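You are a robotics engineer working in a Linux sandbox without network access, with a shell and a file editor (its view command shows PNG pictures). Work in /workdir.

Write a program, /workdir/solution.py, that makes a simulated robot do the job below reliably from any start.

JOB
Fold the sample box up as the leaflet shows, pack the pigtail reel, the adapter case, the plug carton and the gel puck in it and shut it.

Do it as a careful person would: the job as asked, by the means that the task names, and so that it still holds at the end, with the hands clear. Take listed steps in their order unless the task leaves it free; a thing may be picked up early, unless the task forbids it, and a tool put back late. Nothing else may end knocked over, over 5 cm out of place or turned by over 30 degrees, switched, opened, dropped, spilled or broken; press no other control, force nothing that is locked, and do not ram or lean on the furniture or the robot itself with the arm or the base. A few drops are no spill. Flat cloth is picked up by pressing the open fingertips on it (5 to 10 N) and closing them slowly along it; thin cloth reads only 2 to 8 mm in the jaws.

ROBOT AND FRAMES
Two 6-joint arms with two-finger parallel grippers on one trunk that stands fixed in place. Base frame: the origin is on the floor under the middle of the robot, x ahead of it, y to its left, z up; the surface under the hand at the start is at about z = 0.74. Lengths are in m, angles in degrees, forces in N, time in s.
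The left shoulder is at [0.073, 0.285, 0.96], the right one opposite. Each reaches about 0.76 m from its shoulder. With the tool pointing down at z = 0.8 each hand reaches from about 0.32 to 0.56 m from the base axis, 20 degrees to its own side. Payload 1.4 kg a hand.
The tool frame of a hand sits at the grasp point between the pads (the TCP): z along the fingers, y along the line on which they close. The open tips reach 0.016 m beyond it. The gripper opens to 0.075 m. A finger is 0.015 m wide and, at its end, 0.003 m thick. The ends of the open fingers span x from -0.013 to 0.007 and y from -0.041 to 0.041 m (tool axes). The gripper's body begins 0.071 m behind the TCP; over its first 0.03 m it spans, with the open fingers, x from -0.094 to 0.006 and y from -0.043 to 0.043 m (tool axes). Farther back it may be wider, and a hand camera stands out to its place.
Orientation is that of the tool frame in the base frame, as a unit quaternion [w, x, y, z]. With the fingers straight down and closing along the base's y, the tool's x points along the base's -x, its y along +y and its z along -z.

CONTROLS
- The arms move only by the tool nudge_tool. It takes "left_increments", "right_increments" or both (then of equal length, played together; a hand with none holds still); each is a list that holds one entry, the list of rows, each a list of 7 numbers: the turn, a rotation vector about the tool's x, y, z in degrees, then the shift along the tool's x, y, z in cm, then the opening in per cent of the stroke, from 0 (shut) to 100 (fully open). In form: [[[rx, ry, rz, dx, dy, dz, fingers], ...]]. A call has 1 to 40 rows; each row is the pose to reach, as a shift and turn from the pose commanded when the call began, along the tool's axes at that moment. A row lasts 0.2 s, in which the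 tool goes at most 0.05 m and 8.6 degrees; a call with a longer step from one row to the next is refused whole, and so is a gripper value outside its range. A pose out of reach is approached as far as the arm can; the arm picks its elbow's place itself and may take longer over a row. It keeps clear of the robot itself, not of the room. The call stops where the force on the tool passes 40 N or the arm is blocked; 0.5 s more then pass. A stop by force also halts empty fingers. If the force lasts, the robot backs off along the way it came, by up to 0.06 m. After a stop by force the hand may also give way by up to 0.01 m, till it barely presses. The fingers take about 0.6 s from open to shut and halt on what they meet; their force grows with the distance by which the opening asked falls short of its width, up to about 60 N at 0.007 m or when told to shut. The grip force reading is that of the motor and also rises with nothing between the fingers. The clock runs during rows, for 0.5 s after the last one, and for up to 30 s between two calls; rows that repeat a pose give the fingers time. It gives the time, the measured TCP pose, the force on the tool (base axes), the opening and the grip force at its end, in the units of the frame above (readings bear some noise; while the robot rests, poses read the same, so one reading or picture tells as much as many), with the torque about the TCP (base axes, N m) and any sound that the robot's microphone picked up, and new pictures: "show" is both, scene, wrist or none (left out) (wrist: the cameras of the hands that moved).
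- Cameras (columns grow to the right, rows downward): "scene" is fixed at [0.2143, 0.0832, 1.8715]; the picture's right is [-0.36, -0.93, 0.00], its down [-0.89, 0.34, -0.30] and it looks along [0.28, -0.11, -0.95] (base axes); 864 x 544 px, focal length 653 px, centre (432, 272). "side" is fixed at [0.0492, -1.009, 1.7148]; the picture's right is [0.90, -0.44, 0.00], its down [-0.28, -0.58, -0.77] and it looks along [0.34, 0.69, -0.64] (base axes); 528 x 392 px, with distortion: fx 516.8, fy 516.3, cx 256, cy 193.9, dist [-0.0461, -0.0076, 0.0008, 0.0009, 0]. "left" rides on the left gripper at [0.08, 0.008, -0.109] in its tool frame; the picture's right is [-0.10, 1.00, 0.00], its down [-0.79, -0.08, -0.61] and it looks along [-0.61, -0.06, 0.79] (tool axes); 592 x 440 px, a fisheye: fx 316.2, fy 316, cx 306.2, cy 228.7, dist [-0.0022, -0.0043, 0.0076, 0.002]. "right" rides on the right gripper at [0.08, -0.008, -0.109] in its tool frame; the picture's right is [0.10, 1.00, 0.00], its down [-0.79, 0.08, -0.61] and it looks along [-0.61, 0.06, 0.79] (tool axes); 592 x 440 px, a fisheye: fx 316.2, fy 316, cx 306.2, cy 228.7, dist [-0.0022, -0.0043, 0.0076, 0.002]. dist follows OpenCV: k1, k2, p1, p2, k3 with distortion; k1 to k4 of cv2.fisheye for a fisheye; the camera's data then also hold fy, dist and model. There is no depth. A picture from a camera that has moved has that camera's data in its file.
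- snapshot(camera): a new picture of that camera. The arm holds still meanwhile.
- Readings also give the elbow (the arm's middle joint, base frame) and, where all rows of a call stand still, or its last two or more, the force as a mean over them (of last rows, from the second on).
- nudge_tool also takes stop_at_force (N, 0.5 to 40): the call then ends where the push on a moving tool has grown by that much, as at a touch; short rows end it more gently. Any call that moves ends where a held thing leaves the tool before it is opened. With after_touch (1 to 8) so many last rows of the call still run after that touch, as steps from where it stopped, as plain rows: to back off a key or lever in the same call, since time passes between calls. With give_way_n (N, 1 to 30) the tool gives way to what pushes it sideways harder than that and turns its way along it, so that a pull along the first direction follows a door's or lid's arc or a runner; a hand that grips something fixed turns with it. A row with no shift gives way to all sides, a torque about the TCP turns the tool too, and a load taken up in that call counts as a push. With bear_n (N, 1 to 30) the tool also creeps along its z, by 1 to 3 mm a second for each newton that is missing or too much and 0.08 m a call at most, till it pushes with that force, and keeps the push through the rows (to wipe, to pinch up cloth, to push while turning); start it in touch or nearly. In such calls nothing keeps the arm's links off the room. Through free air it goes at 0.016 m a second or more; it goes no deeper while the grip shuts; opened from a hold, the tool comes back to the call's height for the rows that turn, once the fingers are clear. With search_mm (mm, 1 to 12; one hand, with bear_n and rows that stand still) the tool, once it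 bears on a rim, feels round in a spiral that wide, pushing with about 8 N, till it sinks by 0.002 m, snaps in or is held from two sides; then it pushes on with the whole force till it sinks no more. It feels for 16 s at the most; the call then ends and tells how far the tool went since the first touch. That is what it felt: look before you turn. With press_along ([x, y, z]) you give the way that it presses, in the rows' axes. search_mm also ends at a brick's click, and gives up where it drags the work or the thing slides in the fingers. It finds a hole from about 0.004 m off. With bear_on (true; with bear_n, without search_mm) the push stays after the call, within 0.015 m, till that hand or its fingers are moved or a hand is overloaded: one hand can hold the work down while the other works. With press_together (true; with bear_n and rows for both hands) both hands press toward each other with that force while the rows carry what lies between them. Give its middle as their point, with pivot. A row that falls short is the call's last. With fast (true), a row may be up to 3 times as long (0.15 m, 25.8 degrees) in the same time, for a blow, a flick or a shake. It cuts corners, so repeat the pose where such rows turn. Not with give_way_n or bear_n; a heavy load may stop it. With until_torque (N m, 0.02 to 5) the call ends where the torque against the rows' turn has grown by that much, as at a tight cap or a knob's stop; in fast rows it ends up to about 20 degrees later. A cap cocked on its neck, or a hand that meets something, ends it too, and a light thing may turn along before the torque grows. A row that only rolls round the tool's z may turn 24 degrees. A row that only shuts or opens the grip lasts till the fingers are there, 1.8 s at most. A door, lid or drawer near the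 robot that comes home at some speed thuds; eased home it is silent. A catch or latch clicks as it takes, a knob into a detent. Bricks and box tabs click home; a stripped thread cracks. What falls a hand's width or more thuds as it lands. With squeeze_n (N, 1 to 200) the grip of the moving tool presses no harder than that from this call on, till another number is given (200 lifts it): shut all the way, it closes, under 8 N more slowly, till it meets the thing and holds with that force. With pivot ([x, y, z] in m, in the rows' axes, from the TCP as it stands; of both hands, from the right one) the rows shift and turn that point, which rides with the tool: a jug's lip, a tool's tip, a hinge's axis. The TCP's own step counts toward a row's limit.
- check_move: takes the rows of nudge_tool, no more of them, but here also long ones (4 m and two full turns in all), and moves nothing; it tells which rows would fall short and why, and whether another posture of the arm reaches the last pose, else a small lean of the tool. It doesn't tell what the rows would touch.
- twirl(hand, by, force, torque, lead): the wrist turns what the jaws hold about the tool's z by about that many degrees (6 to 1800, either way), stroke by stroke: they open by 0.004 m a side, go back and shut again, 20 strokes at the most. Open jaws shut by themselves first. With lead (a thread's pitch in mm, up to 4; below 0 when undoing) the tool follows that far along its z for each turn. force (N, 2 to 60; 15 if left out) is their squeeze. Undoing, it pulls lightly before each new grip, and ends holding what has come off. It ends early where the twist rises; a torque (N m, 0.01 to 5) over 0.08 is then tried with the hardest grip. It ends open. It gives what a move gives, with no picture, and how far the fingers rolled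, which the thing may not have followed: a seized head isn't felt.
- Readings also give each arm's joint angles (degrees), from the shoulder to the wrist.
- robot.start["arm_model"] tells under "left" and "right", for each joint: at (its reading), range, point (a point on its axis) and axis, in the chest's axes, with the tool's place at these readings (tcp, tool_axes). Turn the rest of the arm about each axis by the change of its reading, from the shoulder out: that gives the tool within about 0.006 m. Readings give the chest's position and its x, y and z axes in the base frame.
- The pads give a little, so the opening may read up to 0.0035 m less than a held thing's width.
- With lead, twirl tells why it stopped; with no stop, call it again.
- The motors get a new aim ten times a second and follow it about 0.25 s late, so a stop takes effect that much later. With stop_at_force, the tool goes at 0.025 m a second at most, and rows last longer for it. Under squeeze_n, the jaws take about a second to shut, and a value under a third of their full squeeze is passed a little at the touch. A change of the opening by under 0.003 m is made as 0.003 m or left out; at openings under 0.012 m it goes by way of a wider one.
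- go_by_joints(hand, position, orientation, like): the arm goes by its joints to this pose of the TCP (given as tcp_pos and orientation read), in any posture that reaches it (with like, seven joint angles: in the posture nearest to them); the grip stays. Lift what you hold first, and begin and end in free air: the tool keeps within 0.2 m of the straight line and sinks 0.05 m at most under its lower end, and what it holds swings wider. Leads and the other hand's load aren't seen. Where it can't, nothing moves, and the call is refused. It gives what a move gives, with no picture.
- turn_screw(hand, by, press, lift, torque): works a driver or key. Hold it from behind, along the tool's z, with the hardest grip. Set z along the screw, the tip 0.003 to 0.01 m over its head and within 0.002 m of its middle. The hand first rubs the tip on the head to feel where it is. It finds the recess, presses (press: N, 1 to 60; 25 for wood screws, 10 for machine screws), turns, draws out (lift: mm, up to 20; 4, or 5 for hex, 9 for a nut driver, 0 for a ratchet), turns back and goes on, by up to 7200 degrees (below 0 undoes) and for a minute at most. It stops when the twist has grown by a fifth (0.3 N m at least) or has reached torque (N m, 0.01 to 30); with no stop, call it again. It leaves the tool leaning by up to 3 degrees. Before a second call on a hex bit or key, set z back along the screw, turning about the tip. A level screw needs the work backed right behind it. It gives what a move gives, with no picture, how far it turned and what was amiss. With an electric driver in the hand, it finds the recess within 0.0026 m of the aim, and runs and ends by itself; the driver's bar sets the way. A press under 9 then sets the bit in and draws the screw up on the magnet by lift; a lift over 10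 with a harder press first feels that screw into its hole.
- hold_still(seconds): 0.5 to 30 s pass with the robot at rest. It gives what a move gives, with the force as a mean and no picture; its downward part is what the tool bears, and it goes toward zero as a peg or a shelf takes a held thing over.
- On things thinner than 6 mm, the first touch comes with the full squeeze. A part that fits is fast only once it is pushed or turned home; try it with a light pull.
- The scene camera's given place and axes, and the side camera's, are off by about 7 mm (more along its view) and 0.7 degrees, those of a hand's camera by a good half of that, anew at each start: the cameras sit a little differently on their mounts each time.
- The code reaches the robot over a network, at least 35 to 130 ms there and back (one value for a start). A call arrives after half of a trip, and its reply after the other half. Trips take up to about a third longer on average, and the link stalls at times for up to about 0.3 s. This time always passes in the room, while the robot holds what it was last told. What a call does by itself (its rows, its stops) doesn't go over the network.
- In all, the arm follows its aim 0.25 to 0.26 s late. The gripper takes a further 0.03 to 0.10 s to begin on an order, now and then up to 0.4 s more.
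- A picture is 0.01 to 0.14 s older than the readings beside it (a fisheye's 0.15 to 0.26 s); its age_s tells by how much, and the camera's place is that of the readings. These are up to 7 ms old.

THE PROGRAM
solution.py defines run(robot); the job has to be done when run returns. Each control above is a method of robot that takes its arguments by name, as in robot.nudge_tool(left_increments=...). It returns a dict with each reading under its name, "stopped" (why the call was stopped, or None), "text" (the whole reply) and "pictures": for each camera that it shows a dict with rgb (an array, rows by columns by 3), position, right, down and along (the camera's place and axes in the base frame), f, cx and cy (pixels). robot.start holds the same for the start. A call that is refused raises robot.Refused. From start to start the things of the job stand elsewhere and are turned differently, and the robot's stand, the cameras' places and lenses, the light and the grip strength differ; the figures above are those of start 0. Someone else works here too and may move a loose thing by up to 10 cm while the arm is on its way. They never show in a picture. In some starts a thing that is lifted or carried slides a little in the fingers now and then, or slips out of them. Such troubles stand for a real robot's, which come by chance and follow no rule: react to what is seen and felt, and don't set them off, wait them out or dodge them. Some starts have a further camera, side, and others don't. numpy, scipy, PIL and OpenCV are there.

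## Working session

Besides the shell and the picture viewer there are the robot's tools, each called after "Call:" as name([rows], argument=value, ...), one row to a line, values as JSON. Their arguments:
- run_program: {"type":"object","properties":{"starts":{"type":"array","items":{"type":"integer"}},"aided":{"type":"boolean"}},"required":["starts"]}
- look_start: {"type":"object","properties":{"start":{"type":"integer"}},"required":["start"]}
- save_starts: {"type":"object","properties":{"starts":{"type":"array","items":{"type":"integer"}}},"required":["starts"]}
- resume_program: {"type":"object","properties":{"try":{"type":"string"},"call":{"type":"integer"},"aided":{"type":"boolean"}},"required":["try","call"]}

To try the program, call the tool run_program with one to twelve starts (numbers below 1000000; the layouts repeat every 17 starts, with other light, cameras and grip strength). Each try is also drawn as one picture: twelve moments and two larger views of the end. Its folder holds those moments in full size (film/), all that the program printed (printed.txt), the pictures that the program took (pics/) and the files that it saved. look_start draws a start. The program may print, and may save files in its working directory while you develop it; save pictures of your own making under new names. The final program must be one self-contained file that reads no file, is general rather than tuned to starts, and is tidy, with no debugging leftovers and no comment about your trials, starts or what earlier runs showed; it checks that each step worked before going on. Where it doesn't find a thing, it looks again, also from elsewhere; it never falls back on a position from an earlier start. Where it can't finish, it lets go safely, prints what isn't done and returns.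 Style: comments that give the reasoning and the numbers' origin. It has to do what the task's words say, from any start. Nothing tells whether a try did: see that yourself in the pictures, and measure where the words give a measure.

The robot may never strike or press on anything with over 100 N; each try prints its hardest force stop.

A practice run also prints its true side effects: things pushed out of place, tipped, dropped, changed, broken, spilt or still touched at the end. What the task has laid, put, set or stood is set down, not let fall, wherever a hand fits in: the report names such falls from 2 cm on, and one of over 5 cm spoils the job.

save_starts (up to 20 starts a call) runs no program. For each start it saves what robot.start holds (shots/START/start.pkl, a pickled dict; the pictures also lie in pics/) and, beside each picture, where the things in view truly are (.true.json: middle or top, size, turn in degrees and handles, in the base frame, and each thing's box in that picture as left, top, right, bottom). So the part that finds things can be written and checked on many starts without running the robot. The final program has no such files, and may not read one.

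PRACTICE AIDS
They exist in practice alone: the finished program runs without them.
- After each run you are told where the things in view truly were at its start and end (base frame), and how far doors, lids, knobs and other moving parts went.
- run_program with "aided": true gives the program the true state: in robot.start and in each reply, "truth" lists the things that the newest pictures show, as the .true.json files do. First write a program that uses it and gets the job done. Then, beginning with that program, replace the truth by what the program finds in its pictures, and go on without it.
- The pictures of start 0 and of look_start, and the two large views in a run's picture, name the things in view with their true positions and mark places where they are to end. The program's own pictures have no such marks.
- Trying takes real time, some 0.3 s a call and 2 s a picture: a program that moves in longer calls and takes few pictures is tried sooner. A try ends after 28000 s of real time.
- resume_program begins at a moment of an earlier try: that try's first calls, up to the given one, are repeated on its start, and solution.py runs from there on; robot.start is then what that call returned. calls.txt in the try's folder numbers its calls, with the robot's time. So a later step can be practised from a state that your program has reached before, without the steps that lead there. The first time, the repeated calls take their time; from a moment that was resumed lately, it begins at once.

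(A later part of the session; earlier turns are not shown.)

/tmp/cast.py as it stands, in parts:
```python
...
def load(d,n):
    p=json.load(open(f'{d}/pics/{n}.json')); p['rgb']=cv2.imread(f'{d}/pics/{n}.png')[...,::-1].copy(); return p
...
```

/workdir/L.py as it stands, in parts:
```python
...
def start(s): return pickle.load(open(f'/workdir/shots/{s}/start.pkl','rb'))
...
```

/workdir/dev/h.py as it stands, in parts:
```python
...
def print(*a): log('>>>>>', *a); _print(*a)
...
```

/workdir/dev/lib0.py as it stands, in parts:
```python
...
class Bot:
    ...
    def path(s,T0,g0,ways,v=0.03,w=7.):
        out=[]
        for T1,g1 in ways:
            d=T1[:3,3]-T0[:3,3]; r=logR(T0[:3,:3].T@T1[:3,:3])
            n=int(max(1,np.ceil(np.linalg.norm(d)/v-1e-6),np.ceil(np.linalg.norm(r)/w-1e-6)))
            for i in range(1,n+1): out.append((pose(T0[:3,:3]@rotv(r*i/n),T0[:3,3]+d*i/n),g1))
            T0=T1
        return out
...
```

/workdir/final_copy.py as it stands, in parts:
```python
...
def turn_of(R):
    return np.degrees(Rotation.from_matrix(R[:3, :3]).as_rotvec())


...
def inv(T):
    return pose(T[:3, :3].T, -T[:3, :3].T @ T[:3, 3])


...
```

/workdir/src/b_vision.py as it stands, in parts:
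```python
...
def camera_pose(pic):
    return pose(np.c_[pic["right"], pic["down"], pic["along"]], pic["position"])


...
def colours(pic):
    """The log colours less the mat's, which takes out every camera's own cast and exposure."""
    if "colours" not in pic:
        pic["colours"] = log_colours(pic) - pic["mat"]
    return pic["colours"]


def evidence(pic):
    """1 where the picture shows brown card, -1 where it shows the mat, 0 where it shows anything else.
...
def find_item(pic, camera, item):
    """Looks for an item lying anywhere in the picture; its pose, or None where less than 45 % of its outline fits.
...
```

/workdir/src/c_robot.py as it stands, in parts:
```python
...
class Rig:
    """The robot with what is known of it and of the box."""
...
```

Call:
save_starts(starts=[1040,1041,1042,1043,1044,1045,1046,1047,1048,1049,1050,1051,1052,1053,1054,1055,1056,1057,1058,1059])

```text
shots/1040: start.pkl, pics/000_scene.true.json, pics/000_right.true.json, pics/000_left.true.json, pics/000_side.true.json
shots/1041: start.pkl, pics/000_scene.true.json, pics/000_right.true.json, pics/000_left.true.json, pics/000_side.true.json
shots/1042: start.pkl, pics/000_scene.true.json, pics/000_right.true.json, pics/000_left.true.json, pics/000_side.true.json
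shots/1043: start.pkl, pics/000_scene.true.json, pics/000_right.true.json, pics/000_left.true.json, pics/000_side.true.json
shots/1044: start.pkl, pics/000_scene.true.json, pics/000_right.true.json, pics/000_left.true.json, pics/000_side.true.json
shots/1045: start.pkl, pics/000_scene.true.json, pics/000_right.true.json, pics/000_left.true.json, pics/000_side.true.json
shots/1046: start.pkl, pics/000_scene.true.json, pics/000_right.true.json, pics/000_left.true.json, pics/000_side.true.json
shots/1047: start.pkl, pics/000_scene.true.json, pics/000_right.true.json, pics/000_left.true.json, pics/000_side.true.json
shots/1048: start.pkl, pics/000_scene.true.json, pics/000_right.true.json, pics/000_left.true.json, pics/000_side.true.json
shots/1049: start.pkl, pics/000_scene.true.json, pics/000_right.true.json, pics/000_left.true.json, pics/000_side.true.json
shots/1050: start.pkl, pics/000_scene.true.json, pics/000_right.true.json, pics/000_left.true.json, pics/000_side.true.json
shots/1051: start.pkl, pics/000_scene.true.json, pics/000_right.true.json, pics/000_left.true.json, pics/000_side.true.json
shots/1052: start.pkl, pics/000_scene.true.json, pics/000_right.true.json, pics/000_left.true.json, pics/000_side.true.json
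shots/1053: start.pkl, pics/000_scene.true.json, pics/000_right.true.json, pics/000_left.true.json, pics/000_side.true.json
shots/1054: start.pkl, pics/000_scene.true.json, pics/000_right.true.json, pics/000_left.true.json, pics/000_side.true.json
shots/1055: start.pkl, pics/000_scene.true.json, pics/000_right.true.json, pics/000_left.true.json, pics/000_side.true.json
shots/1056: start.pkl, pics/000_scene.true.json, pics/000_right.true.json, pics/000_left.true.json, pics/000_side.true.json
shots/1057: start.pkl, pics/000_scene.true.json, pics/000_right.true.json, pics/000_left.true.json, pics/000_side.true.json
shots/1058: start.pkl, pics/000_scene.true.json, pics/000_right.true.json, pics/000_left.true.json, pics/000_side.true.json
shots/1059: start.pkl, pics/000_scene.true.json, pics/000_right.true.json, pics/000_left.true.json, pics/000_side.true.json
```

Call:
save_starts(starts=[1060,1061,1062,1063,1064,1065,1066,1067,1068,1069,1070,1071,1072,1073,1074,1075,1076,1077,1078,1079])

```text
shots/1060: start.pkl, pics/000_scene.true.json, pics/000_right.true.json, pics/000_left.true.json, pics/000_side.true.json
shots/1061: start.pkl, pics/000_scene.true.json, pics/000_right.true.json, pics/000_left.true.json, pics/000_side.true.json
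shots/1062: start.pkl, pics/000_scene.true.json, pics/000_right.true.json, pics/000_left.true.json, pics/000_side.true.json
shots/1063: start.pkl, pics/000_scene.true.json, pics/000_right.true.json, pics/000_left.true.json, pics/000_side.true.json
shots/1064: start.pkl, pics/000_scene.true.json, pics/000_right.true.json, pics/000_left.true.json, pics/000_side.true.json
shots/1065: start.pkl, pics/000_scene.true.json, pics/000_right.true.json, pics/000_left.true.json, pics/000_side.true.json
shots/1066: start.pkl, pics/000_scene.true.json, pics/000_right.true.json, pics/000_left.true.json, pics/000_side.true.json
shots/1067: start.pkl, pics/000_scene.true.json, pics/000_right.true.json, pics/000_left.true.json, pics/000_side.true.json
shots/1068: start.pkl, pics/000_scene.true.json, pics/000_right.true.json, pics/000_left.true.json, pics/000_side.true.json
shots/1069: start.pkl, pics/000_scene.true.json, pics/000_right.true.json, pics/000_left.true.json, pics/000_side.true.json
shots/1070: start.pkl, pics/000_scene.true.json, pics/000_right.true.json, pics/000_left.true.json, pics/000_side.true.json
shots/1071: start.pkl, pics/000_scene.true.json, pics/000_right.true.json, pics/000_left.true.json, pics/000_side.true.json
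shots/1072: start.pkl, pics/000_scene.true.json, pics/000_right.true.json, pics/000_left.true.json, pics/000_side.true.json
shots/1073: start.pkl, pics/000_scene.true.json, pics/000_right.true.json, pics/000_left.true.json, pics/000_side.true.json
shots/1074: start.pkl, pics/000_scene.true.json, pics/000_right.true.json, pics/000_left.true.json, pics/000_side.true.json
shots/1075: start.pkl, pics/000_scene.true.json, pics/000_right.true.json, pics/000_left.true.json, pics/000_side.true.json
shots/1076: start.pkl, pics/000_scene.true.json, pics/000_right.true.json, pics/000_left.true.json, pics/000_side.true.json
shots/1077: start.pkl, pics/000_scene.true.json, pics/000_right.true.json, pics/000_left.true.json, pics/000_side.true.json
shots/1078: start.pkl, pics/000_scene.true.json, pics/000_right.true.json, pics/000_left.true.json, pics/000_side.true.json
shots/1079: start.pkl, pics/000_scene.true.json, pics/000_right.true.json, pics/000_left.true.json, pics/000_side.true.json
```

Call:
save_starts(starts=[1080,1081,1082,1083,1084,1085,1086,1087,1088,1089,1090,1091,1092,1093,1094,1095,1096,1097,1098,1099])

```text
shots/1080: start.pkl, pics/000_scene.true.json, pics/000_right.true.json, pics/000_left.true.json, pics/000_side.true.json
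shots/1081: start.pkl, pics/000_scene.true.json, pics/000_right.true.json, pics/000_left.true.json, pics/000_side.true.json
shots/1082: start.pkl, pics/000_scene.true.json, pics/000_right.true.json, pics/000_left.true.json, pics/000_side.true.json
shots/1083: start.pkl, pics/000_scene.true.json, pics/000_right.true.json, pics/000_left.true.json, pics/000_side.true.json
shots/1084: start.pkl, pics/000_scene.true.json, pics/000_right.true.json, pics/000_left.true.json, pics/000_side.true.json
shots/1085: start.pkl, pics/000_scene.true.json, pics/000_right.true.json, pics/000_left.true.json, pics/000_side.true.json
shots/1086: start.pkl, pics/000_scene.true.json, pics/000_right.true.json, pics/000_left.true.json, pics/000_side.true.json
shots/1087: start.pkl, pics/000_scene.true.json, pics/000_right.true.json, pics/000_left.true.json, pics/000_side.true.json
shots/1088: start.pkl, pics/000_scene.true.json, pics/000_right.true.json, pics/000_left.true.json, pics/000_side.true.json
shots/1089: start.pkl, pics/000_scene.true.json, pics/000_right.true.json, pics/000_left.true.json, pics/000_side.true.json
shots/1090: start.pkl, pics/000_scene.true.json, pics/000_right.true.json, pics/000_left.true.json, pics/000_side.true.json
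shots/1091: start.pkl, pics/000_scene.true.json, pics/000_right.true.json, pics/000_left.true.json, pics/000_side.true.json
shots/1092: start.pkl, pics/000_scene.true.json, pics/000_right.true.json, pics/000_left.true.json, pics/000_side.true.json
shots/1093: start.pkl, pics/000_scene.true.json, pics/000_right.true.json, pics/000_left.true.json, pics/000_side.true.json
shots/1094: start.pkl, pics/000_scene.true.json, pics/000_right.true.json, pics/000_left.true.json, pics/000_side.true.json
shots/1095: start.pkl, pics/000_scene.true.json, pics/000_right.true.json, pics/000_left.true.json, pics/000_side.true.json
shots/1096: start.pkl, pics/000_scene.true.json, pics/000_right.true.json, pics/000_left.true.json, pics/000_side.true.json
shots/1097: start.pkl, pics/000_scene.true.json, pics/000_right.true.json, pics/000_left.true.json, pics/000_side.true.json
shots/1098: start.pkl, pics/000_scene.true.json, pics/000_right.true.json, pics/000_left.true.json, pics/000_side.true.json
shots/1099: start.pkl, pics/000_scene.true.json, pics/000_right.true.json, pics/000_left.true.json, pics/000_side.true.json
```

```bash
cd /workdir && nproc && cat > /tmp/screen.py <<'P'
import sys,pickle; sys.path.insert(0,'/tmp')
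from cast import *
from multiprocessing import Pool
cv2.setNumThreads(1)
def one(k):
    d=f'/workdir/shots/{k}'; st=pickle.load(open(d+'/start.pkl','rb'))
    class R: start=st
    rig=Rig(R); out=dict(k=int(k))
    for cam in ('scene','left','right'):
        p=dict(st['pictures'][cam]); p['mat']=rig.mats[cam]; e=evidence(p); c=colours(p)
        g=p['rgb'].astype(np.float32).mean(2); m=cv2.erode(np.uint8(e<0),np.ones((5,5),np.uint8))>0; cm=cv2.erode(np.uint8(e>0),np.ones((5,5),np.uint8))>0
        noise=np.std((g-cv2.GaussianBlur(g,(0,0),1.5))[m])
        gr=np.hypot(cv2.Sobel(g,5,1,0),cv2.Sobel(g,5,0,1)); gb=cv2.GaussianBlur(g,(0,0),1.5); gr2=np.hypot(cv2.Sobel(gb,5,1,0),cv2.Sobel(gb,5,0,1)); top=gr2>np.percentile(gr2,99)
        out[cam]=[*p['mat'],noise,np.median(gr[top]/gr2[top]),(p['rgb'][cm].max(1)>=254).mean() if cm.any() else 0]
        if cam!='scene':
            D=inv(rig.arms[cam].given_mount)@rig.arms[cam].mount; out[cam]+= [np.linalg.norm(D[:3,3])*1000,np.linalg.norm(turn_of(D))]
        else:
            out[cam]+=[p['f']/p['position'][2],np.degrees(np.arccos(-p['along'][2]))]
            T={t['name']:t for t in json.load(open(d+'/pics/000_scene.true.json'))} if isinstance(json.load(open(d+'/pics/000_scene.true.json')),list) else json.load(open(d+'/pics/000_scene.true.json'))
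            out['items']=[]
            for it in rig.items:
                F=find_item(p,camera_pose(p),it); t=T.get(it.name)
                out['items'].append(None if F is None else (round(1000*np.linalg.norm(F[:2,3]-t['centre'][:2])) if t else -1))
            out['vis']=[it.name in T for it in rig.items]
    return out
if __name__=="__main__":
    ks=sorted(k for k in os.listdir('/workdir/shots'))
    O=Pool(4).map(one,ks); pickle.dump(O,open('/tmp/screen.pkl','wb'))
P
head -c 300 shots/1000/pics/000_scene.true.json; timeout 550 python3 /tmp/screen.py 2>&1 | tail -3
```

```text
2
{"time_s": 0.0, "things": [{"name": "sample box", "centre": [0.5, 0.054, 0.741], "size": [0.183, 0.153, 0.003], "yaw": 88.0, "tilt": 0, "foot_top_z": [0.74, 0.743], "box": [359, 217, 499, 347]}, {"name": "pigtail reel", "centre": [0.454, 0.324, 0.75], "size": [0.054, 0.054, 0.02], "yaw": 90.0, "tilt
```

```bash
cd /workdir && ls && wc -l solution.py && diff <(cat final_v4.py) solution.py; cat /tmp/screen.py
```

```text
G.py
L.py
__pycache__
c1.txt
c2.txt
cmp_items.py
cov0.pkl
cov1.pkl
dev
dl
dry.py
dryx.py
final_copy.py
final_v1.py
final_v2.py
final_v4.py
geo.py
ld.py
lg
lgf
lgs
log.txt
lr
mk
mkfinal
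mont.py
pics
resume.txt
rl
rl2
runs
shots
solution.py
src
src_old
src_v1
src_v2
src_v3
src_v4
start0
summ
t.py
t1.py
t10.py
t11.py
t116.py
t12.py
t13.py
t14.py
t15.py
t16.py
t17.py
t18.py
t19.py
t2.py
t20.py
t21.py
t22.py
t23.py
t24.py
t25.py
t26.py
t27.py
t28.py
t3.pkl
t3.py
t30.py
t4.py
t5.py
t6.py
t7.py
t8.py
t9.py
v.py
va.py
wl
2256 solution.py
192,193c192,208
< def colours(pic):
<     """Log red/green, log blue/green and log brightness, each less the mat's.
---
> MAT = np.array([-0.39, 0.025, 4.95], np.float32)  # the teal mat's log colours, as a mean over many cameras
> 
> 
> def log_colours(pic):
>     """Log red/green, log blue/green and log brightness."""
>     log = np.log(pic["rgb"].astype(np.float32) + 12)
>     return np.dstack([log[..., 0] - log[..., 1], log[..., 2] - log[..., 1], log.mean(2)])
> 
> 
> def mat_colour(pic, guess=MAT, reaches=(0.2, 0.12, 0.07)):
>     """The mat's log colours as this camera shows them. Its cast may be 0.15 off the mean, while grey is 0.37 off."""
>     c = log_colours(pic)
>     for reach in reaches:
>         near = (abs(c[..., 0] - guess[0]) < reach) & (abs(c[..., 1] - guess[1]) < 0.7 * reach)
>         if near.sum() > 500:
>             guess = np.median(c[near], 0)
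>     return guess
195c210,212
<     Measuring against the teal mat takes out every camera's own cast and exposure."""
---
> 
> def colours(pic):
>     """The log colours less the mat's, which takes out every camera's own cast and exposure."""
197,204c214
<         log = np.log(pic["rgb"].astype(np.float32) + 12)
<         c = np.dstack([log[..., 0] - log[..., 1], log[..., 2] - log[..., 1], log.mean(2)])
<         mat = np.array([-0.36, 0.01, 4.95], np.float32)
<         for reach in (0.16, 0.07):
<             near = (abs(c[..., 0] - mat[0]) < reach) & (abs(c[..., 1] - mat[1]) < 0.7 * reach)
<             if near.sum() > 500:
<                 mat = np.median(c[near], 0)
<         pic["colours"] = c - mat
---
>         pic["colours"] = log_colours(pic) - pic["mat"]
399c409,410
<     rgb = pic["rgb"].astype(np.float32)
---
>     red, blue, _ = np.exp(MAT - pic["mat"])  # the gains that undo the camera's cast
>     rgb = (pic["rgb"].astype(np.float32) + 12) * np.float32([red, 1, blue]) - 12
804a816
>         self.mats = {camera: mat_colour(robot.start["pictures"][camera]) for camera in ("scene", *HANDS)}
876a889
>         pic["mat"] = mat_colour(pic, self.mats[camera], [0.07])
import sys,pickle; sys.path.insert(0,'/tmp')
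from cast import *
from multiprocessing import Pool
cv2.setNumThreads(1)
def one(k):
    d=f'/workdir/shots/{k}'; st=pickle.load(open(d+'/start.pkl','rb'))
    class R: start=st
    rig=Rig(R); out=dict(k=int(k))
    for cam in ('scene','left','right'):
        p=dict(st['pictures'][cam]); p['mat']=rig.mats[cam]; e=evidence(p); c=colours(p)
        g=p['rgb'].astype(np.float32).mean(2); m=cv2.erode(np.uint8(e<0),np.ones((5,5),np.uint8))>0; cm=cv2.erode(np.uint8(e>0),np.ones((5,5),np.uint8))>0
        noise=np.std((g-cv2.GaussianBlur(g,(0,0),1.5))[m])
        gr=np.hypot(cv2.Sobel(g,5,1,0),cv2.Sobel(g,5,0,1)); gb=cv2.GaussianBlur(g,(0,0),1.5); gr2=np.hypot(cv2.Sobel(gb,5,1,0),cv2.Sobel(gb,5,0,1)); top=gr2>np.percentile(gr2,99)
        out[cam]=[*p['mat'],noise,np.median(gr[top]/gr2[top]),(p['rgb'][cm].max(1)>=254).mean() if cm.any() else 0]
        if cam!='scene':
            D=inv(rig.arms[cam].given_mount)@rig.arms[cam].mount; out[cam]+= [np.linalg.norm(D[:3,3])*1000,np.linalg.norm(turn_of(D))]
        else:
            out[cam]+=[p['f']/p['position'][2],np.degrees(np.arccos(-p['along'][2]))]
            T={t['name']:t for t in json.load(open(d+'/pics/000_scene.true.json'))} if isinstance(json.load(open(d+'/pics/000_scene.true.json')),list) else json.load(open(d+'/pics/000_scene.true.json'))
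            out['items']=[]
            for it in rig.items:
                F=find_item(p,camera_pose(p),it); t=T.get(it.name)
                out['items'].append(None if F is None else (round(1000*np.linalg.norm(F[:2,3]-t['centre'][:2])) if t else -1))
            out['vis']=[it.name in T for it in rig.items]
    return out
if __name__=="__main__":
    ks=sorted(k for k in os.listdir('/workdir/shots'))
    O=Pool(4).map(one,ks); pickle.dump(O,open('/tmp/screen.pkl','wb'))
```

```bash
cd /workdir && cat > /tmp/pick.py <<'E'
import pickle,numpy as np
O=pickle.load(open('/tmp/screen.pkl','rb'))
O=[o for o in O if o['k']>=1000]
names=['a','b','bright','noise','sharp','clip','m1','m2']
for cam in ('scene','left','right'):
    A=np.array([o[cam] for o in O],float); K=np.array([o['k'] for o in O])
    for i,n in enumerate(names):
        s=np.argsort(A[:,i])
        print(cam,n,'lo',[(int(K[j]),round(A[j,i],3)) for j in s[:3]],'med',round(np.median(A[:,i]),3),'hi',[(int(K[j]),round(A[j,i],3)) for j in s[-3:]])
    t=A[:,0]-A[:,1]; s=np.argsort(t)
    print(cam,'tone lo',[(int(K[j]),round(t[j],3)) for j in s[:3]],'hi',[(int(K[j]),round(t[j],3)) for j in s[-3:]])
print([(o['k'],o['items']) for o in O if None in o['items']])
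E
python3 /tmp/pick.py | sed 's/np.float64//g'
```

```text
scene a lo [(1043, (-0.457)), (1026, (-0.454)), (1025, (-0.45))] med -0.389 hi [(1042, (-0.342)), (1069, (-0.336)), (1090, (-0.335))]
scene b lo [(1046, (-0.043)), (1027, (-0.03)), (1070, (-0.029))] med 0.021 hi [(1023, (0.084)), (1043, (0.089)), (1075, (0.095))]
scene bright lo [(1035, (4.645)), (1096, (4.647)), (1015, (4.665))] med 4.882 hi [(1031, (5.028)), (1070, (5.033)), (1042, (5.035))]
scene noise lo [(1080, (0.684)), (1088, (0.69)), (1055, (0.723))] med 1.17 hi [(1084, (2.137)), (1098, (2.138)), (1024, (2.158))]
scene sharp lo [(1030, (1.691)), (1097, (1.763)), (1039, (1.764))] med 2.053 hi [(1040, (2.413)), (1023, (2.421)), (1071, (2.426))]
scene clip lo [(1000, (0.0)), (1001, (0.0)), (1002, (0.0))] med 0.0 hi [(1097, (0.0)), (1099, (0.0)), (1042, (0.0))]
scene m1 lo [(1026, (205.133)), (1090, (211.005)), (1089, (216.32))] med 339.612 hi [(1084, (412.258)), (1083, (419.433)), (1005, (422.266))]
scene m2 lo [(1026, (3.341)), (1068, (4.656)), (1090, (6.12))] med 17.001 hi [(1023, (24.453)), (1078, (24.632)), (1095, (25.271))]
scene tone lo [(1043, (-0.546)), (1075, (-0.535)), (1025, (-0.531))] hi [(1042, (-0.33)), (1027, (-0.328)), (1046, (-0.307))]
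left a lo [(1024, (-0.467)), (1095, (-0.46)), (1021, (-0.436))] med -0.385 hi [(1062, (-0.313)), (1042, (-0.304)), (1030, (-0.304))]
left b lo [(1054, (-0.053)), (1039, (-0.046)), (1046, (-0.041))] med 0.018 hi [(1056, (0.077)), (1023, (0.079)), (1055, (0.08))]
left bright lo [(1000, (4.826)), (1059, (4.828)), (1092, (4.848))] med 5.029 hi [(1015, (5.223)), (1061, (5.228)), (1032, (5.354))]
left noise lo [(1035, (0.643)), (1034, (0.659)), (1059, (0.693))] med 1.163 hi [(1091, (2.127)), (1014, (2.166)), (1000, (2.186))]
left sharp lo [(1001, (1.467)), (1070, (1.472)), (1086, (1.485))] med 1.718 hi [(1025, (1.962)), (1021, (1.964)), (1055, (2.001))]
left clip lo [(1000, (0.0)), (1001, (0.0)), (1002, (0.0))] med 0.0 hi [(1029, (0.404)), (1061, (0.457)), (1032, (0.496))]
left m1 lo [(1019, (0.911)), (1058, (1.448)), (1018, (1.954))] med 5.35 hi [(1042, (11.358)), (1020, (12.846)), (1083, (21.32))]
left m2 lo [(1059, (0.028)), (1008, (0.057)), (1096, (0.057))] med 0.252 hi [(1094, (0.528)), (1071, (0.613)), (1027, (0.782))]
left tone lo [(1024, (-0.528)), (1095, (-0.513)), (1056, (-0.511))] hi [(1003, (-0.284)), (1062, (-0.279)), (1042, (-0.265))]
right a lo [(1023, (-0.535)), (1026, (-0.474)), (1059, (-0.446))] med -0.385 hi [(1058, (-0.313)), (1033, (-0.311)), (1014, (-0.308))]
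right b lo [(1005, (-0.047)), (1017, (-0.045)), (1014, (-0.039))] med 0.024 hi [(1056, (0.074)), (1092, (0.089)), (1023, (0.134))]
right bright lo [(1020, (4.641)), (1007, (4.806)), (1005, (4.852))] med 5.026 hi [(1031, (5.181)), (1046, (5.231)), (1050, (5.309))]
right noise lo [(1034, (0.86)), (1099, (0.868)), (1090, (0.894))] med 1.27 hi [(1079, (2.09)), (1011, (2.143)), (1077, (2.165))]
right sharp lo [(1058, (1.432)), (1007, (1.458)), (1066, (1.475))] med 1.725 hi [(1067, (1.943)), (1084, (1.963)), (1083, (1.969))]
right clip lo [(1000, (0.0)), (1001, (0.0)), (1002, (0.0))] med 0.0 hi [(1098, (0.321)), (1050, (0.385)), (1046, (0.403))]
right m1 lo [(1034, (0.47)), (1096, (2.248)), (1073, (2.257))] med 4.811 hi [(1065, (11.705)), (1072, (12.838)), (1071, (13.578))]
right m2 lo [(1085, (0.027)), (1021, (0.069)), (1088, (0.08))] med 0.263 hi [(1068, (0.564)), (1013, (0.589)), (1017, (0.67))]
right tone lo [(1023, (-0.67)), (1026, (-0.533)), (1043, (-0.511))] hi [(1017, (-0.284)), (1033, (-0.283)), (1014, (-0.27))]
[(1000, [-1, None, -1, -1]), (1002, [-1, None, -1, -1]), (1005, [None, -1, -1, None]), (1006, [None, -1, -1, -1]), (1007, [-1, -1, None, -1]), (1008, [-1, -1, None, -1]), (1013, [-1, -1, None, -1]), (1016, [None, None, -1, -1]), (1017, [-1, -1, None, -1]), (1021, [-1, -1, None, -1]), (1022, [-1, -1, None, -1]), (1023, [-1, None, -1, -1]), (1024, [None, None, None, -1]), (1031, [-1, -1, None, -1]), (1033, [None, -1, -1, -1]), (1036, [None, None, -1, -1]), (1040, [-1, None, -1, -1]), (1041, [-1, -1, None, -1]), (1042, [None, -1, None, -1]), (1043, [-1, -1, None, -1]), (1046, [None, -1, -1, -1]), (1047, [-1, -1, None, -1]), (1048, [None, -1, -1, -1]), (1050, [-1, -1, -1, None]), (1051, [-1, None, -1, None]), (1052, [-1, None, -1, -1]), (1053, [-1, -1, None, -1]),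 (1056, [-1, -1, None, -1]), (1058, [-1, None, -1, -1]), (1065, [None, -1, None, -1]), (1068, [-1, -1, None, -1]), (1071, [-1, None, -1, -1]), (1075, [-1, None, None, -1]), (1078, [-1, None, -1, -1]), (1079, [-1, -1, None, -1]), (1084, [-1, -1, -1, None]), (1085, [-1, None, None, None]), (1086, [-1, None, -1, -1]), (1092, [-1, None, -1, -1])]
```

Call:
run_program(starts=[224,1023,1042,1014,1024,1032,1046,1020,1083,1026,1035,1050])

```text
start 224: the program ran to its end; ended at 1049 s after 666 calls; force stops 0; side effects: none; picture: runs/114_start224/film.png
truly, at the start (base frame, m): sample box middle [0.437, -0.002, 0.741], turned -111.0 degrees; pigtail reel middle [0.441, 0.243, 0.75], turned 174.0 degrees; sample box inside top [0.439, -0.002, 0.743], turned -111.0 degrees; adapter case middle [0.431, -0.383, 0.75], turned -8.0 degrees; plug carton middle [0.508, 0.404, 0.749], turned -147.0 degrees; gel puck middle [0.651, -0.26, 0.749], turned 160.0 degrees; sample box right side middle [0.396, -0.108, 0.741], turned to 0.0 degrees (shut 90.0, open 0.0); sample box right front ear middle [0.301, -0.071, 0.741], turned to -0.0 degrees (shut 90.0, open 0.0); sample box left front ear middle [0.383, 0.141, 0.741], turned to -0.0 degrees (shut 90.0, open 0.0); sample box inner wall middle [0.297, 0.052, 0.741], turned to 0.0 degrees (shut 90.0, open 0.0); sample box wall top middle [0.32, 0.043, 0.741], turned to -0.0 degrees (shut 90.0, open 0.0); sample box front wall middle [0.344, 0.034, 0.741], turned to -0.0 degrees (shut 90.0, open 0.0); sample box right back ear middle [0.488, -0.143, 0.741], turned to 0.0 degrees (shut 90.0, open 0.0); sample box left side middle [0.478, 0.105, 0.741], turned to 0.0 degrees (shut 90.0, open 0.0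); sample box back wall middle [0.53, -0.037, 0.741], turned to -0.0 degrees (shut 90.0, open 0.0); sample box right lid wing middle [0.583, -0.169, 0.741], turned to 0.0 degrees (shut 90.0, open 0.0)
truly, at the end (base frame, m): sample box middle [0.433, 0.041, 0.741], turned -176.0 degrees; pigtail reel middle [0.389, 0.066, 0.753], turned 161.0 degrees; sample box inside top [0.433, 0.039, 0.743], turned -176.0 degrees; adapter case middle [0.462, 0.068, 0.753], turned 3.0 degrees; plug carton middle [0.407, 0.005, 0.752], turned 4.0 degrees; gel puck middle [0.474, 0.012, 0.752], turned -85.0 degrees; sample box wall top middle [0.428, 0.115, 0.787], turned to 89.5 degrees (shut 90.0, open 0.0); sample box right front ear middle [0.365, 0.11, 0.764], turned to 89.6 degrees (shut 90.0, open 0.0); sample box front wall middle [0.428, 0.118, 0.764], turned to 89.3 degrees (shut 90.0, open 0.0); sample box inner wall middle [0.428, 0.111, 0.764], turned to 89.6 degrees (shut 90.0, open 0.0); sample box lid flap middle [0.428, 0.107, 0.762], turned to 87.1 degrees (shut 90.0, open 0.0); sample box left front ear middle [0.491, 0.119, 0.764], turned to 89.6 degrees (shut 90.0, open 0.0); sample box right side middle [0.341, 0.035, 0.764], turned to 89.4 degrees (shut 90.0, open 0.0); sample box right lid wing middle [0.346, 0.032, 0.766], turned to 87.6 degrees (shut 90.0, open 0.0); sample box lid middle [0.433, 0.036, 0.783], turned to 93.0 degrees (shut 90.0, open 0.0); sample box right back ear middle [0.372, -0.037, 0.764], turned to 89.5 degrees (shut 90.0, open 0.0)
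truly, parts that move: sample box right side turns from 90 (shut) to 0 (open) degrees: 0 at the start, 0 to 141.8 on the way, 89.4 at the end; sample box right front ear turns from 90 (shut) to 0 (open) degrees: -0 at the start, -15.7 to 141.8 on the way, 89.6 at the end; sample box left front ear turns from 90 (shut) to 0 (open) degrees: -0 at the start, -18.2 to 141.3 on the way, 89.6 at the end; sample box inner wall turns from 90 (shut) to 0 (open) degrees: 0 at the start, 0 to 104.4 on the way, 89.6 at the end; sample box wall top turns from 90 (shut) to 0 (open) degrees: -0 at the start, -0.1 to 98.8 on the way, 89.5 at the end; sample box front wall turns from 90 (shut) to 0 (open) degrees: -0 at the start, -0 to 93.2 on the way, 89.3 at the end; sample box right back ear turns from 90 (shut) to 0 (open) degrees: 0 at the start, -17.9 to 141.3 on the way, 89.5 at the end; sample box left side turns from 90 (shut) to 0 (open) degrees: 0 at the start, 0 to 142.7 on the way, 89.4 at the end
The box is folded, packed and shut.

start 1023: the program ran to its end; ended at 1033 s after 678 calls; force stops 0; side effects: none; picture: runs/114_start1023/film.png
truly, at the start (base frame, m): sample box middle [0.437, -0.002, 0.741], turned -111.0 degrees; pigtail reel middle [0.441, 0.243, 0.75], turned 174.0 degrees; sample box inside top [0.439, -0.002, 0.743], turned -111.0 degrees; adapter case middle [0.431, -0.383, 0.75], turned -8.0 degrees; plug carton middle [0.508, 0.404, 0.749], turned -147.0 degrees; gel puck middle [0.651, -0.26, 0.749], turned 160.0 degrees; sample box right side middle [0.396, -0.108, 0.741], turned to 0.0 degrees (shut 90.0, open 0.0); sample box right front ear middle [0.301, -0.071, 0.741], turned to -0.0 degrees (shut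 90.0, open 0.0); sample box right back ear middle [0.488, -0.143, 0.741], turned to 0.0 degrees (shut 90.0, open 0.0); sample box front wall middle [0.344, 0.034, 0.741], turned to -0.0 degrees (shut 90.0, open 0.0); sample box wall top middle [0.32, 0.043, 0.741], turned to -0.0 degrees (shut 90.0, open 0.0); sample box back wall middle [0.53, -0.037, 0.741], turned to -0.0 degrees (shut 90.0, open 0.0); sample box inner wall middle [0.297, 0.052, 0.741], turned to 0.0 degrees (shut 90.0, open 0.0); sample box right lid wing middle [0.583, -0.169, 0.741], turned to 0.0 degrees (shut 90.0, open 0.0); sample box lid middle [0.618, -0.071, 0.741], turned to 0.0 degrees (shut 90.0, open 0.0); sample box left side middle [0.478, 0.105, 0.741], turned to 0.0 degrees (shut 90.0, open 0.0)
truly, at the end (base frame, m): sample box middle [0.425, 0.03, 0.741], turned -178.0 degrees; pigtail reel middle [0.381, 0.057, 0.753], turned 120.0 degrees; sample box inside top [0.425, 0.028, 0.743], turned -178.0 degrees; adapter case middle [0.456, 0.052, 0.753], turned 3.0 degrees; plug carton middle [0.396, -0.004, 0.752], turned 2.0 degrees; gel puck middle [0.465, -0.001, 0.752], turned -108.0 degrees; sample box wall top middle [0.422, 0.103, 0.787], turned to 86.5 degrees (shut 90.0, open 0.0); sample box right front ear middle [0.359, 0.101, 0.764], turned to 89.6 degrees (shut 90.0, open 0.0); sample box front wall middle [0.422, 0.107, 0.764], turned to 89.4 degrees (shut 90.0, open 0.0); sample box inner wall middle [0.423, 0.1, 0.765], turned to 92.6 degrees (shut 90.0, open 0.0); sample box lid flap middle [0.423, 0.095, 0.762], turned to 84.6 degrees (shut 90.0, open 0.0); sample box left front ear middle [0.486, 0.105, 0.764], turned to 89.6 degrees (shut 90.0, open 0.0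); sample box right back ear middle [0.361, -0.046, 0.764], turned to 89.8 degrees (shut 90.0, open 0.0); sample box right side middle [0.333, 0.027, 0.764], turned to 89.6 degrees (shut 90.0, open 0.0); sample box right lid wing middle [0.337, 0.022, 0.766], turned to 87.6 degrees (shut 90.0, open 0.0); sample box back wall middle [0.427, -0.048, 0.764], turned to 87.6 degrees (shut 90.0, open 0.0)
truly, parts that move: sample box right side turns from 90 (shut) to 0 (open) degrees: 0 at the start, 0 to 143.1 on the way, 89.6 at the end; sample box right front ear turns from 90 (shut) to 0 (open) degrees: -0 at the start, -19.5 to 141.1 on the way, 89.6 at the end; sample box right back ear turns from 90 (shut) to 0 (open) degrees: 0 at the start, -21.9 to 141.7 on the way, 89.8 at the end; sample box front wall turns from 90 (shut) to 0 (open) degrees: -0 at the start, -0 to 92 on the way, 89.4 at the end; sample box wall top turns from 90 (shut) to 0 (open) degrees: -0 at the start, -0 to 98.2 on the way, 86.5 at the end; sample box back wall turns from 90 (shut) to 0 (open) degrees: -0 at the start, -5.2 to 90.6 on the way, 87.6 at the end; sample box inner wall turns from 90 (shut) to 0 (open) degrees: 0 at the start, -0.2 to 109.7 on the way, 92.6 at the end; sample box right lid wing turns from 90 (shut) to 0 (open) degrees: 0 at the start, 0 to 149.7 on the way, 87.6 at the end
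The box is folded, packed and shut.

start 1042: the program ran to its end; ended at 1024 s after 655 calls; force stops 0; side effects: none; picture: runs/114_start1042/film.png
truly, at the start (base frame, m): sample box middle [0.412, 0.194, 0.741], turned -144.0 degrees; pigtail reel middle [0.535, 0.427, 0.75], turned 171.0 degrees; sample box inside top [0.413, 0.193, 0.743], turned -144.0 degrees; adapter case middle [0.53, -0.156, 0.75], turned 7.0 degrees; plug carton middle [0.399, 0.443, 0.749], turned 179.0 degrees; gel puck middle [0.505, -0.258, 0.749], turned -139.0 degrees; sample box wall top middle [0.338, 0.295, 0.741], turned to -0.0 degrees (shut 90.0, open 0.0); sample box inner wall middle [0.323, 0.316, 0.741], turned to 0.0 degrees (shut 90.0, open 0.0); sample box front wall middle [0.353, 0.275, 0.741], turned to -0.0 degrees (shut 90.0, open 0.0); sample box left front ear middle [0.444, 0.344, 0.741], turned to -0.0 degrees (shut 90.0, open 0.0); sample box left side middle [0.504, 0.262, 0.741], turned to 0.0 degrees (shut 90.0, open 0.0); sample box right front ear middle [0.259, 0.209, 0.741], turned to -0.0 degrees (shut 90.0, open 0.0); sample box right side middle [0.319, 0.127, 0.741], turned to 0.0 degrees (shut 90.0, open 0.0); sample box back wall middle [0.47, 0.114, 0.741], turned to -0.0 degrees (shut 90.0, open 0.0); sample box left back ear middle [0.562, 0.182, 0.741], turned to 0.0 degrees (shut 90.0, open 0.0); sample box right back ear middle [0.378, 0.047, 0.741], turned to 0.0 degrees (shut 90.0, open 0.0)
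truly, at the end (base frame, m): sample box middle [0.44, 0.026, 0.741], turned -178.0 degrees; pigtail reel middle [0.399, 0.048, 0.753], turned 111.0 degrees; sample box inside top [0.44, 0.025, 0.743], turned -178.0 degrees; adapter case middle [0.468, 0.047, 0.753], turned 4.0 degrees; plug carton middle [0.413, -0.008, 0.752], turned 2.0 degrees; gel puck middle [0.476, -0.006, 0.752], turned -53.0 degrees; sample box right front ear middle [0.375, 0.097, 0.764], turned to 89.6 degrees (shut 90.0, open 0.0); sample box wall top middle [0.438, 0.1, 0.787], turned to 86.8 degrees (shut 90.0, open 0.0); sample box front wall middle [0.438, 0.103, 0.764], turned to 89.4 degrees (shut 90.0, open 0.0); sample box inner wall middle [0.438, 0.096, 0.765], turned to 92.3 degrees (shut 90.0, open 0.0); sample box lid flap middle [0.438, 0.091, 0.763], turned to 84.6 degrees (shut 90.0, open 0.0); sample box left front ear middle [0.501, 0.102, 0.764], turned to 89.6 degrees (shut 90.0, open 0.0); sample box right side middle [0.349, 0.023, 0.764], turned to 89.6 degrees (shut 90.0, open 0.0); sample box right lid wing middle [0.353, 0.018, 0.766], turned to 87.6 degrees (shut 90.0, open 0.0); sample box right back ear middle [0.377, -0.05, 0.764], turned to 89.4 degrees (shut 90.0, open 0.0); sample box lid middle [0.441, 0.019, 0.784], turned to 95.0 degrees (shut 90.0, open 0.0)
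truly, parts that move: sample box wall top turns from 90 (shut) to 0 (open) degrees: -0 at the start, -0.3 to 99 on the way, 86.8 at the end; sample box inner wall turns from 90 (shut) to 0 (open) degrees: 0 at the start, 0 to 108.6 on the way, 92.3 at the end; sample box front wall turns from 90 (shut) to 0 (open) degrees: -0 at the start, -0 to 91.8 on the way, 89.4 at the end; sample box left front ear turns from 90 (shut) to 0 (open) degrees: -0 at the start, -17.3 to 141.4 on the way, 89.6 at the end; sample box left side turns from 90 (shut) to 0 (open) degrees: 0 at the start, 0 to 142.4 on the way, 89.6 at the end; sample box right front ear turns from 90 (shut) to 0 (open) degrees: -0 at the start, -19.3 to 140.6 on the way, 89.6 at the end; sample box right side turns from 90 (shut) to 0 (open) degrees: 0 at the start, 0 to 143.1 on the way, 89.6 at the end; sample box back wall turns from 90 (shut) to 0 (open) degrees: -0 at the start, -5.2 to 90.6 on the way, 87.2 at the end
The box is folded, packed and shut.

start 1014: the program ran to its end; ended at 1019 s after 655 calls; force stops 0; side effects: none; picture: runs/114_start1014/film.png
truly, at the start (base frame, m): sample box middle [0.44, -0.085, 0.741], turned -111.0 degrees; pigtail reel middle [0.314, 0.136, 0.75], turned 139.0 degrees; sample box inside top [0.442, -0.086, 0.743], turned -111.0 degrees; adapter case middle [0.422, -0.494, 0.75], turned 143.0 degrees; plug carton middle [0.476, 0.098, 0.749], turned 158.0 degrees; gel puck middle [0.513, -0.327, 0.749], turned -162.0 degrees; sample box inner wall middle [0.3, -0.03, 0.741], turned to 0.0 degrees (shut 90.0, open 0.0); sample box wall top middle [0.323, -0.04, 0.741], turned to -0.0 degrees (shut 90.0, open 0.0);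 sample box left front ear middle [0.387, 0.058, 0.741], turned to -0.0 degrees (shut 90.0, open 0.0); sample box front wall middle [0.348, -0.049, 0.741], turned to -0.0 degrees (shut 90.0, open 0.0); sample box right side middle [0.399, -0.191, 0.741], turned to 0.0 degrees (shut 90.0, open 0.0); sample box right front ear middle [0.304, -0.154, 0.741], turned to -0.0 degrees (shut 90.0, open 0.0); sample box right back ear middle [0.491, -0.227, 0.741], turned to 0.0 degrees (shut 90.0, open 0.0); sample box left side middle [0.481, 0.021, 0.741], turned to 0.0 degrees (shut 90.0, open 0.0); sample box right lid wing middle [0.585, -0.253, 0.741], turned to 0.0 degrees (shut 90.0, open 0.0); sample box back wall middle [0.533, -0.121, 0.741], turned to -0.0 degrees (shut 90.0, open 0.0)
truly, at the end (base frame, m): sample box middle [0.444, 0.032, 0.741], turned -177.0 degrees; pigtail reel middle [0.402, 0.058, 0.753], turned 178.0 degrees; sample box inside top [0.444, 0.031, 0.743], turned -177.0 degrees; adapter case middle [0.477, 0.055, 0.753], turned -173.0 degrees; plug carton middle [0.417, -0.005, 0.752], turned 3.0 degrees; gel puck middle [0.491, 0.001, 0.752], turned -58.0 degrees; sample box wall top middle [0.44, 0.106, 0.787], turned to 85.1 degrees (shut 90.0, open 0.0); sample box front wall middle [0.439, 0.109, 0.764], turned to 89.4 degrees (shut 90.0, open 0.0); sample box inner wall middle [0.44, 0.102, 0.765], turned to 94.0 degrees (shut 90.0, open 0.0); sample box lid flap middle [0.44, 0.098, 0.764], turned to 85.2 degrees (shut 90.0, open 0.0); sample box left front ear middle [0.503, 0.11, 0.764], turned to 89.6 degrees (shut 90.0, open 0.0); sample box right back ear middle [0.382, -0.045, 0.764], turned to 89.7 degrees (shut 90.0,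 open 0.0); sample box right side middle [0.353, 0.027, 0.764], turned to 89.5 degrees (shut 90.0, open 0.0); sample box right lid wing middle [0.357, 0.022, 0.767], turned to 87.6 degrees (shut 90.0, open 0.0); sample box lid middle [0.445, 0.026, 0.784], turned to 94.4 degrees (shut 90.0, open 0.0); sample box back wall middle [0.449, -0.045, 0.764], turned to 87.5 degrees (shut 90.0, open 0.0)
truly, parts that move: sample box inner wall turns from 90 (shut) to 0 (open) degrees: 0 at the start, 0 to 108.9 on the way, 94 at the end; sample box wall top turns from 90 (shut) to 0 (open) degrees: -0 at the start, -0.1 to 97.5 on the way, 85.1 at the end; sample box left front ear turns from 90 (shut) to 0 (open) degrees: -0 at the start, -20.2 to 141.1 on the way, 89.6 at the end; sample box front wall turns from 90 (shut) to 0 (open) degrees: -0 at the start, -0 to 92.5 on the way, 89.4 at the end; sample box right side turns from 90 (shut) to 0 (open) degrees: 0 at the start, 0 to 141.1 on the way, 89.5 at the end; sample box right front ear turns from 90 (shut) to 0 (open) degrees: -0 at the start, -14 to 140.3 on the way, 89.6 at the end; sample box right back ear turns from 90 (shut) to 0 (open) degrees: 0 at the start, -15.6 to 141.9 on the way, 89.7 at the end; sample box left side turns from 90 (shut) to 0 (open) degrees: 0 at the start, 0 to 143.4 on the way, 89.5 at the end
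The box is folded, packed and shut.

start 1024: the program ran to its end; ended at 681 s after 481 calls; force stops 0; side effects: none; picture: runs/114_start1024/film.png
truly, at the start (base frame, m): sample box middle [0.464, -0.121, 0.741], turned 71.0 degrees; pigtail reel middle [0.425, 0.242, 0.75], turned -17.0 degrees; sample box inside top [0.462, -0.12, 0.743], turned 71.0 degrees; adapter case middle [0.39, -0.46, 0.75], turned 81.0 degrees; plug carton middle [0.351, 0.105, 0.749], turned -21.0 degrees; gel puck middle [0.233, -0.296, 0.749], turned -26.0 degrees; sample box right lid wing middle [0.311, 0.041, 0.741], turned to 0.0 degrees (shut 90.0, open 0.0); sample box left back ear middle [0.334, -0.197, 0.741], turned to 0.0 degrees (shut 90.0, open 0.0); sample box lid flap middle [0.196, -0.03, 0.741], turned to 0.0 degrees (shut 90.0, open 0.0); sample box lid middle [0.281, -0.059, 0.741], turned to 0.0 degrees (shut 90.0, open 0.0); sample box left lid wing middle [0.244, -0.156, 0.741], turned to 0.0 degrees (shut 90.0, open 0.0); sample box left side middle [0.427, -0.229, 0.741], turned to 0.0 degrees (shut 90.0, open 0.0); sample box right back ear middle [0.407, 0.019, 0.741], turned to 0.0 degrees (shut 90.0, open 0.0); sample box back wall middle [0.37, -0.089, 0.741], turned to -0.0 degrees (shut 90.0, open 0.0); sample box left front ear middle [0.523, -0.261, 0.741], turned to -0.0 degrees (shut 90.0, open 0.0); sample box right side middle [0.5, -0.012, 0.741], turned to 0.0 degrees (shut 90.0, open 0.0)
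truly, at the end (base frame, m): sample box middle [0.348, -0.051, 0.742], turned -98.0 degrees; pigtail reel middle [0.346, 0.426, 0.75], turned 5.0 degrees; sample box inside top [0.35, -0.051, 0.743], turned -98.0 degrees; adapter case middle [0.39, -0.46, 0.75], turned 81.0 degrees; plug carton middle [0.447, 0.424, 0.749], turned 0.0 degrees; gel puck middle [0.304, -0.426, 0.749], turned -97.0 degrees; sample box right side middle [0.336, -0.145, 0.764], turned to 81.6 degrees (shut 90.0, open 0.0); sample box right front ear middle [0.235, -0.131, 0.764], turned to -0.3 degrees (shut 90.0, open 0.0); sample box right back ear middle [0.415, -0.13, 0.767], turned to 82.1 degrees (shut 90.0, open 0.0); sample box right lid wing middle [0.529, -0.18, 0.742], turned to 0.1 degrees (shut 90.0, open 0.0); sample box left side middle [0.361, 0.047, 0.763], turned to 73.2 degrees (shut 90.0, open 0.0); sample box left front ear middle [0.281, 0.03, 0.771], turned to 82.2 degrees (shut 90.0, open 0.0); sample box back wall middle [0.447, -0.064, 0.742], turned to -0.0 degrees (shut 90.0, open 0.0); sample box front wall middle [0.25, -0.037, 0.742], turned to 0.3 degrees (shut 90.0, open 0.0); sample box wall top middle [0.224, -0.034, 0.742], turned to 0.0 degrees (shut 90.0, open 0.0); sample box left back ear middle [0.434, 0.013, 0.77], turned to 81.8 degrees (shut 90.0, open 0.0)
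truly, parts that move: sample box right lid wing turns from 90 (shut) to 0 (open) degrees: 0 at the start, 0 to 0.1 on the way, 0.1 at the end; sample box left back ear turns from 90 (shut) to 0 (open) degrees: 0 at the start, -27.9 to 141.8 on the way, 81.8 at the end; sample box lid flap turns from 90 (shut) to 0 (open) degrees: 0 at the start, 0 to 0.1 on the way, 0.1 at the end; sample box lid turns from 90 (shut) to 0 (open) degrees: 0 at the start, 0 to 0.4 on the way, -0 at the end; sample box left lid wing turns from 90 (shut) to 0 (open) degrees: 0 at the start, 0 to 0.1 on the way, 0.1 at the end; sample box left side turns from 90 (shut) to 0 (open) degrees: 0 at the start, 0 to 145.5 on the way, 73.2 at the end; sample box right back ear turns from 90 (shut) to 0 (open) degrees: 0 at the start, -13 to 142.2 on the way, 82.1 at the end; sample box back wall turns from 90 (shut) to 0 (open) degrees: -0 at the start, -5.4 to 1.8 on the way, -0 at the end
While folding the ears in: an arm fell short of its pose.
While folding the ears in: an arm fell short of its pose.
While folding the ears in: an arm fell short of its pose.
While folding the ears in: the right hand can't reach.
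Giving up: folding the ears in hasn't worked. Not done: the ears in, the front wall up, its top creased, the front wall rolled over, the back wall up, the wings and the flap in, the items packed, the lid shut.

start 1032: the program ran to its end; ended at 1081 s after 710 calls; force stops 0; side effects: none; picture: runs/114_start1032/film.png
truly, at the start (base frame, m): sample box middle [0.371, -0.143, 0.741], turned -65.0 degrees; pigtail reel middle [0.397, 0.168, 0.75], turned 39.0 degrees; sample box inside top [0.373, -0.142, 0.743], turned -65.0 degrees; adapter case middle [0.528, -0.331, 0.75], turned 129.0 degrees; plug carton middle [0.349, 0.071, 0.749], turned -70.0 degrees; gel puck middle [0.45, -0.312, 0.749], turned 85.0 degrees; sample box right front ear middle [0.327, -0.289, 0.741], turned to -0.0 degrees (shut 90.0, open 0.0); sample box right side middle [0.419, -0.246, 0.741], turned to 0.0 degrees (shut 90.0, open 0.0); sample box left side middle [0.323, -0.039, 0.741], turned to 0.0 degrees (shut 90.0, open 0.0); sample box left front ear middle [0.231, -0.082, 0.741], turned to -0.0 degrees (shut 90.0, open 0.0); sample box front wall middle [0.281, -0.185, 0.741], turned to -0.0 degrees (shut 90.0, open 0.0); sample box wall top middle [0.258, -0.195, 0.741], turned to -0.0 degrees (shut 90.0, open 0.0); sample box inner wall middle [0.234, -0.206, 0.741], turned to 0.0 degrees (shut 90.0, open 0.0); sample box left back ear middle [0.413, 0.002, 0.741], turned to 0.0 degrees (shut 90.0, open 0.0); sample box right back ear middle [0.508, -0.205, 0.741], turned to 0.0 degrees (shut 90.0, open 0.0); sample box back wall middle [0.461, -0.101, 0.741], turned to -0.0 degrees (shut 90.0, open 0.0)
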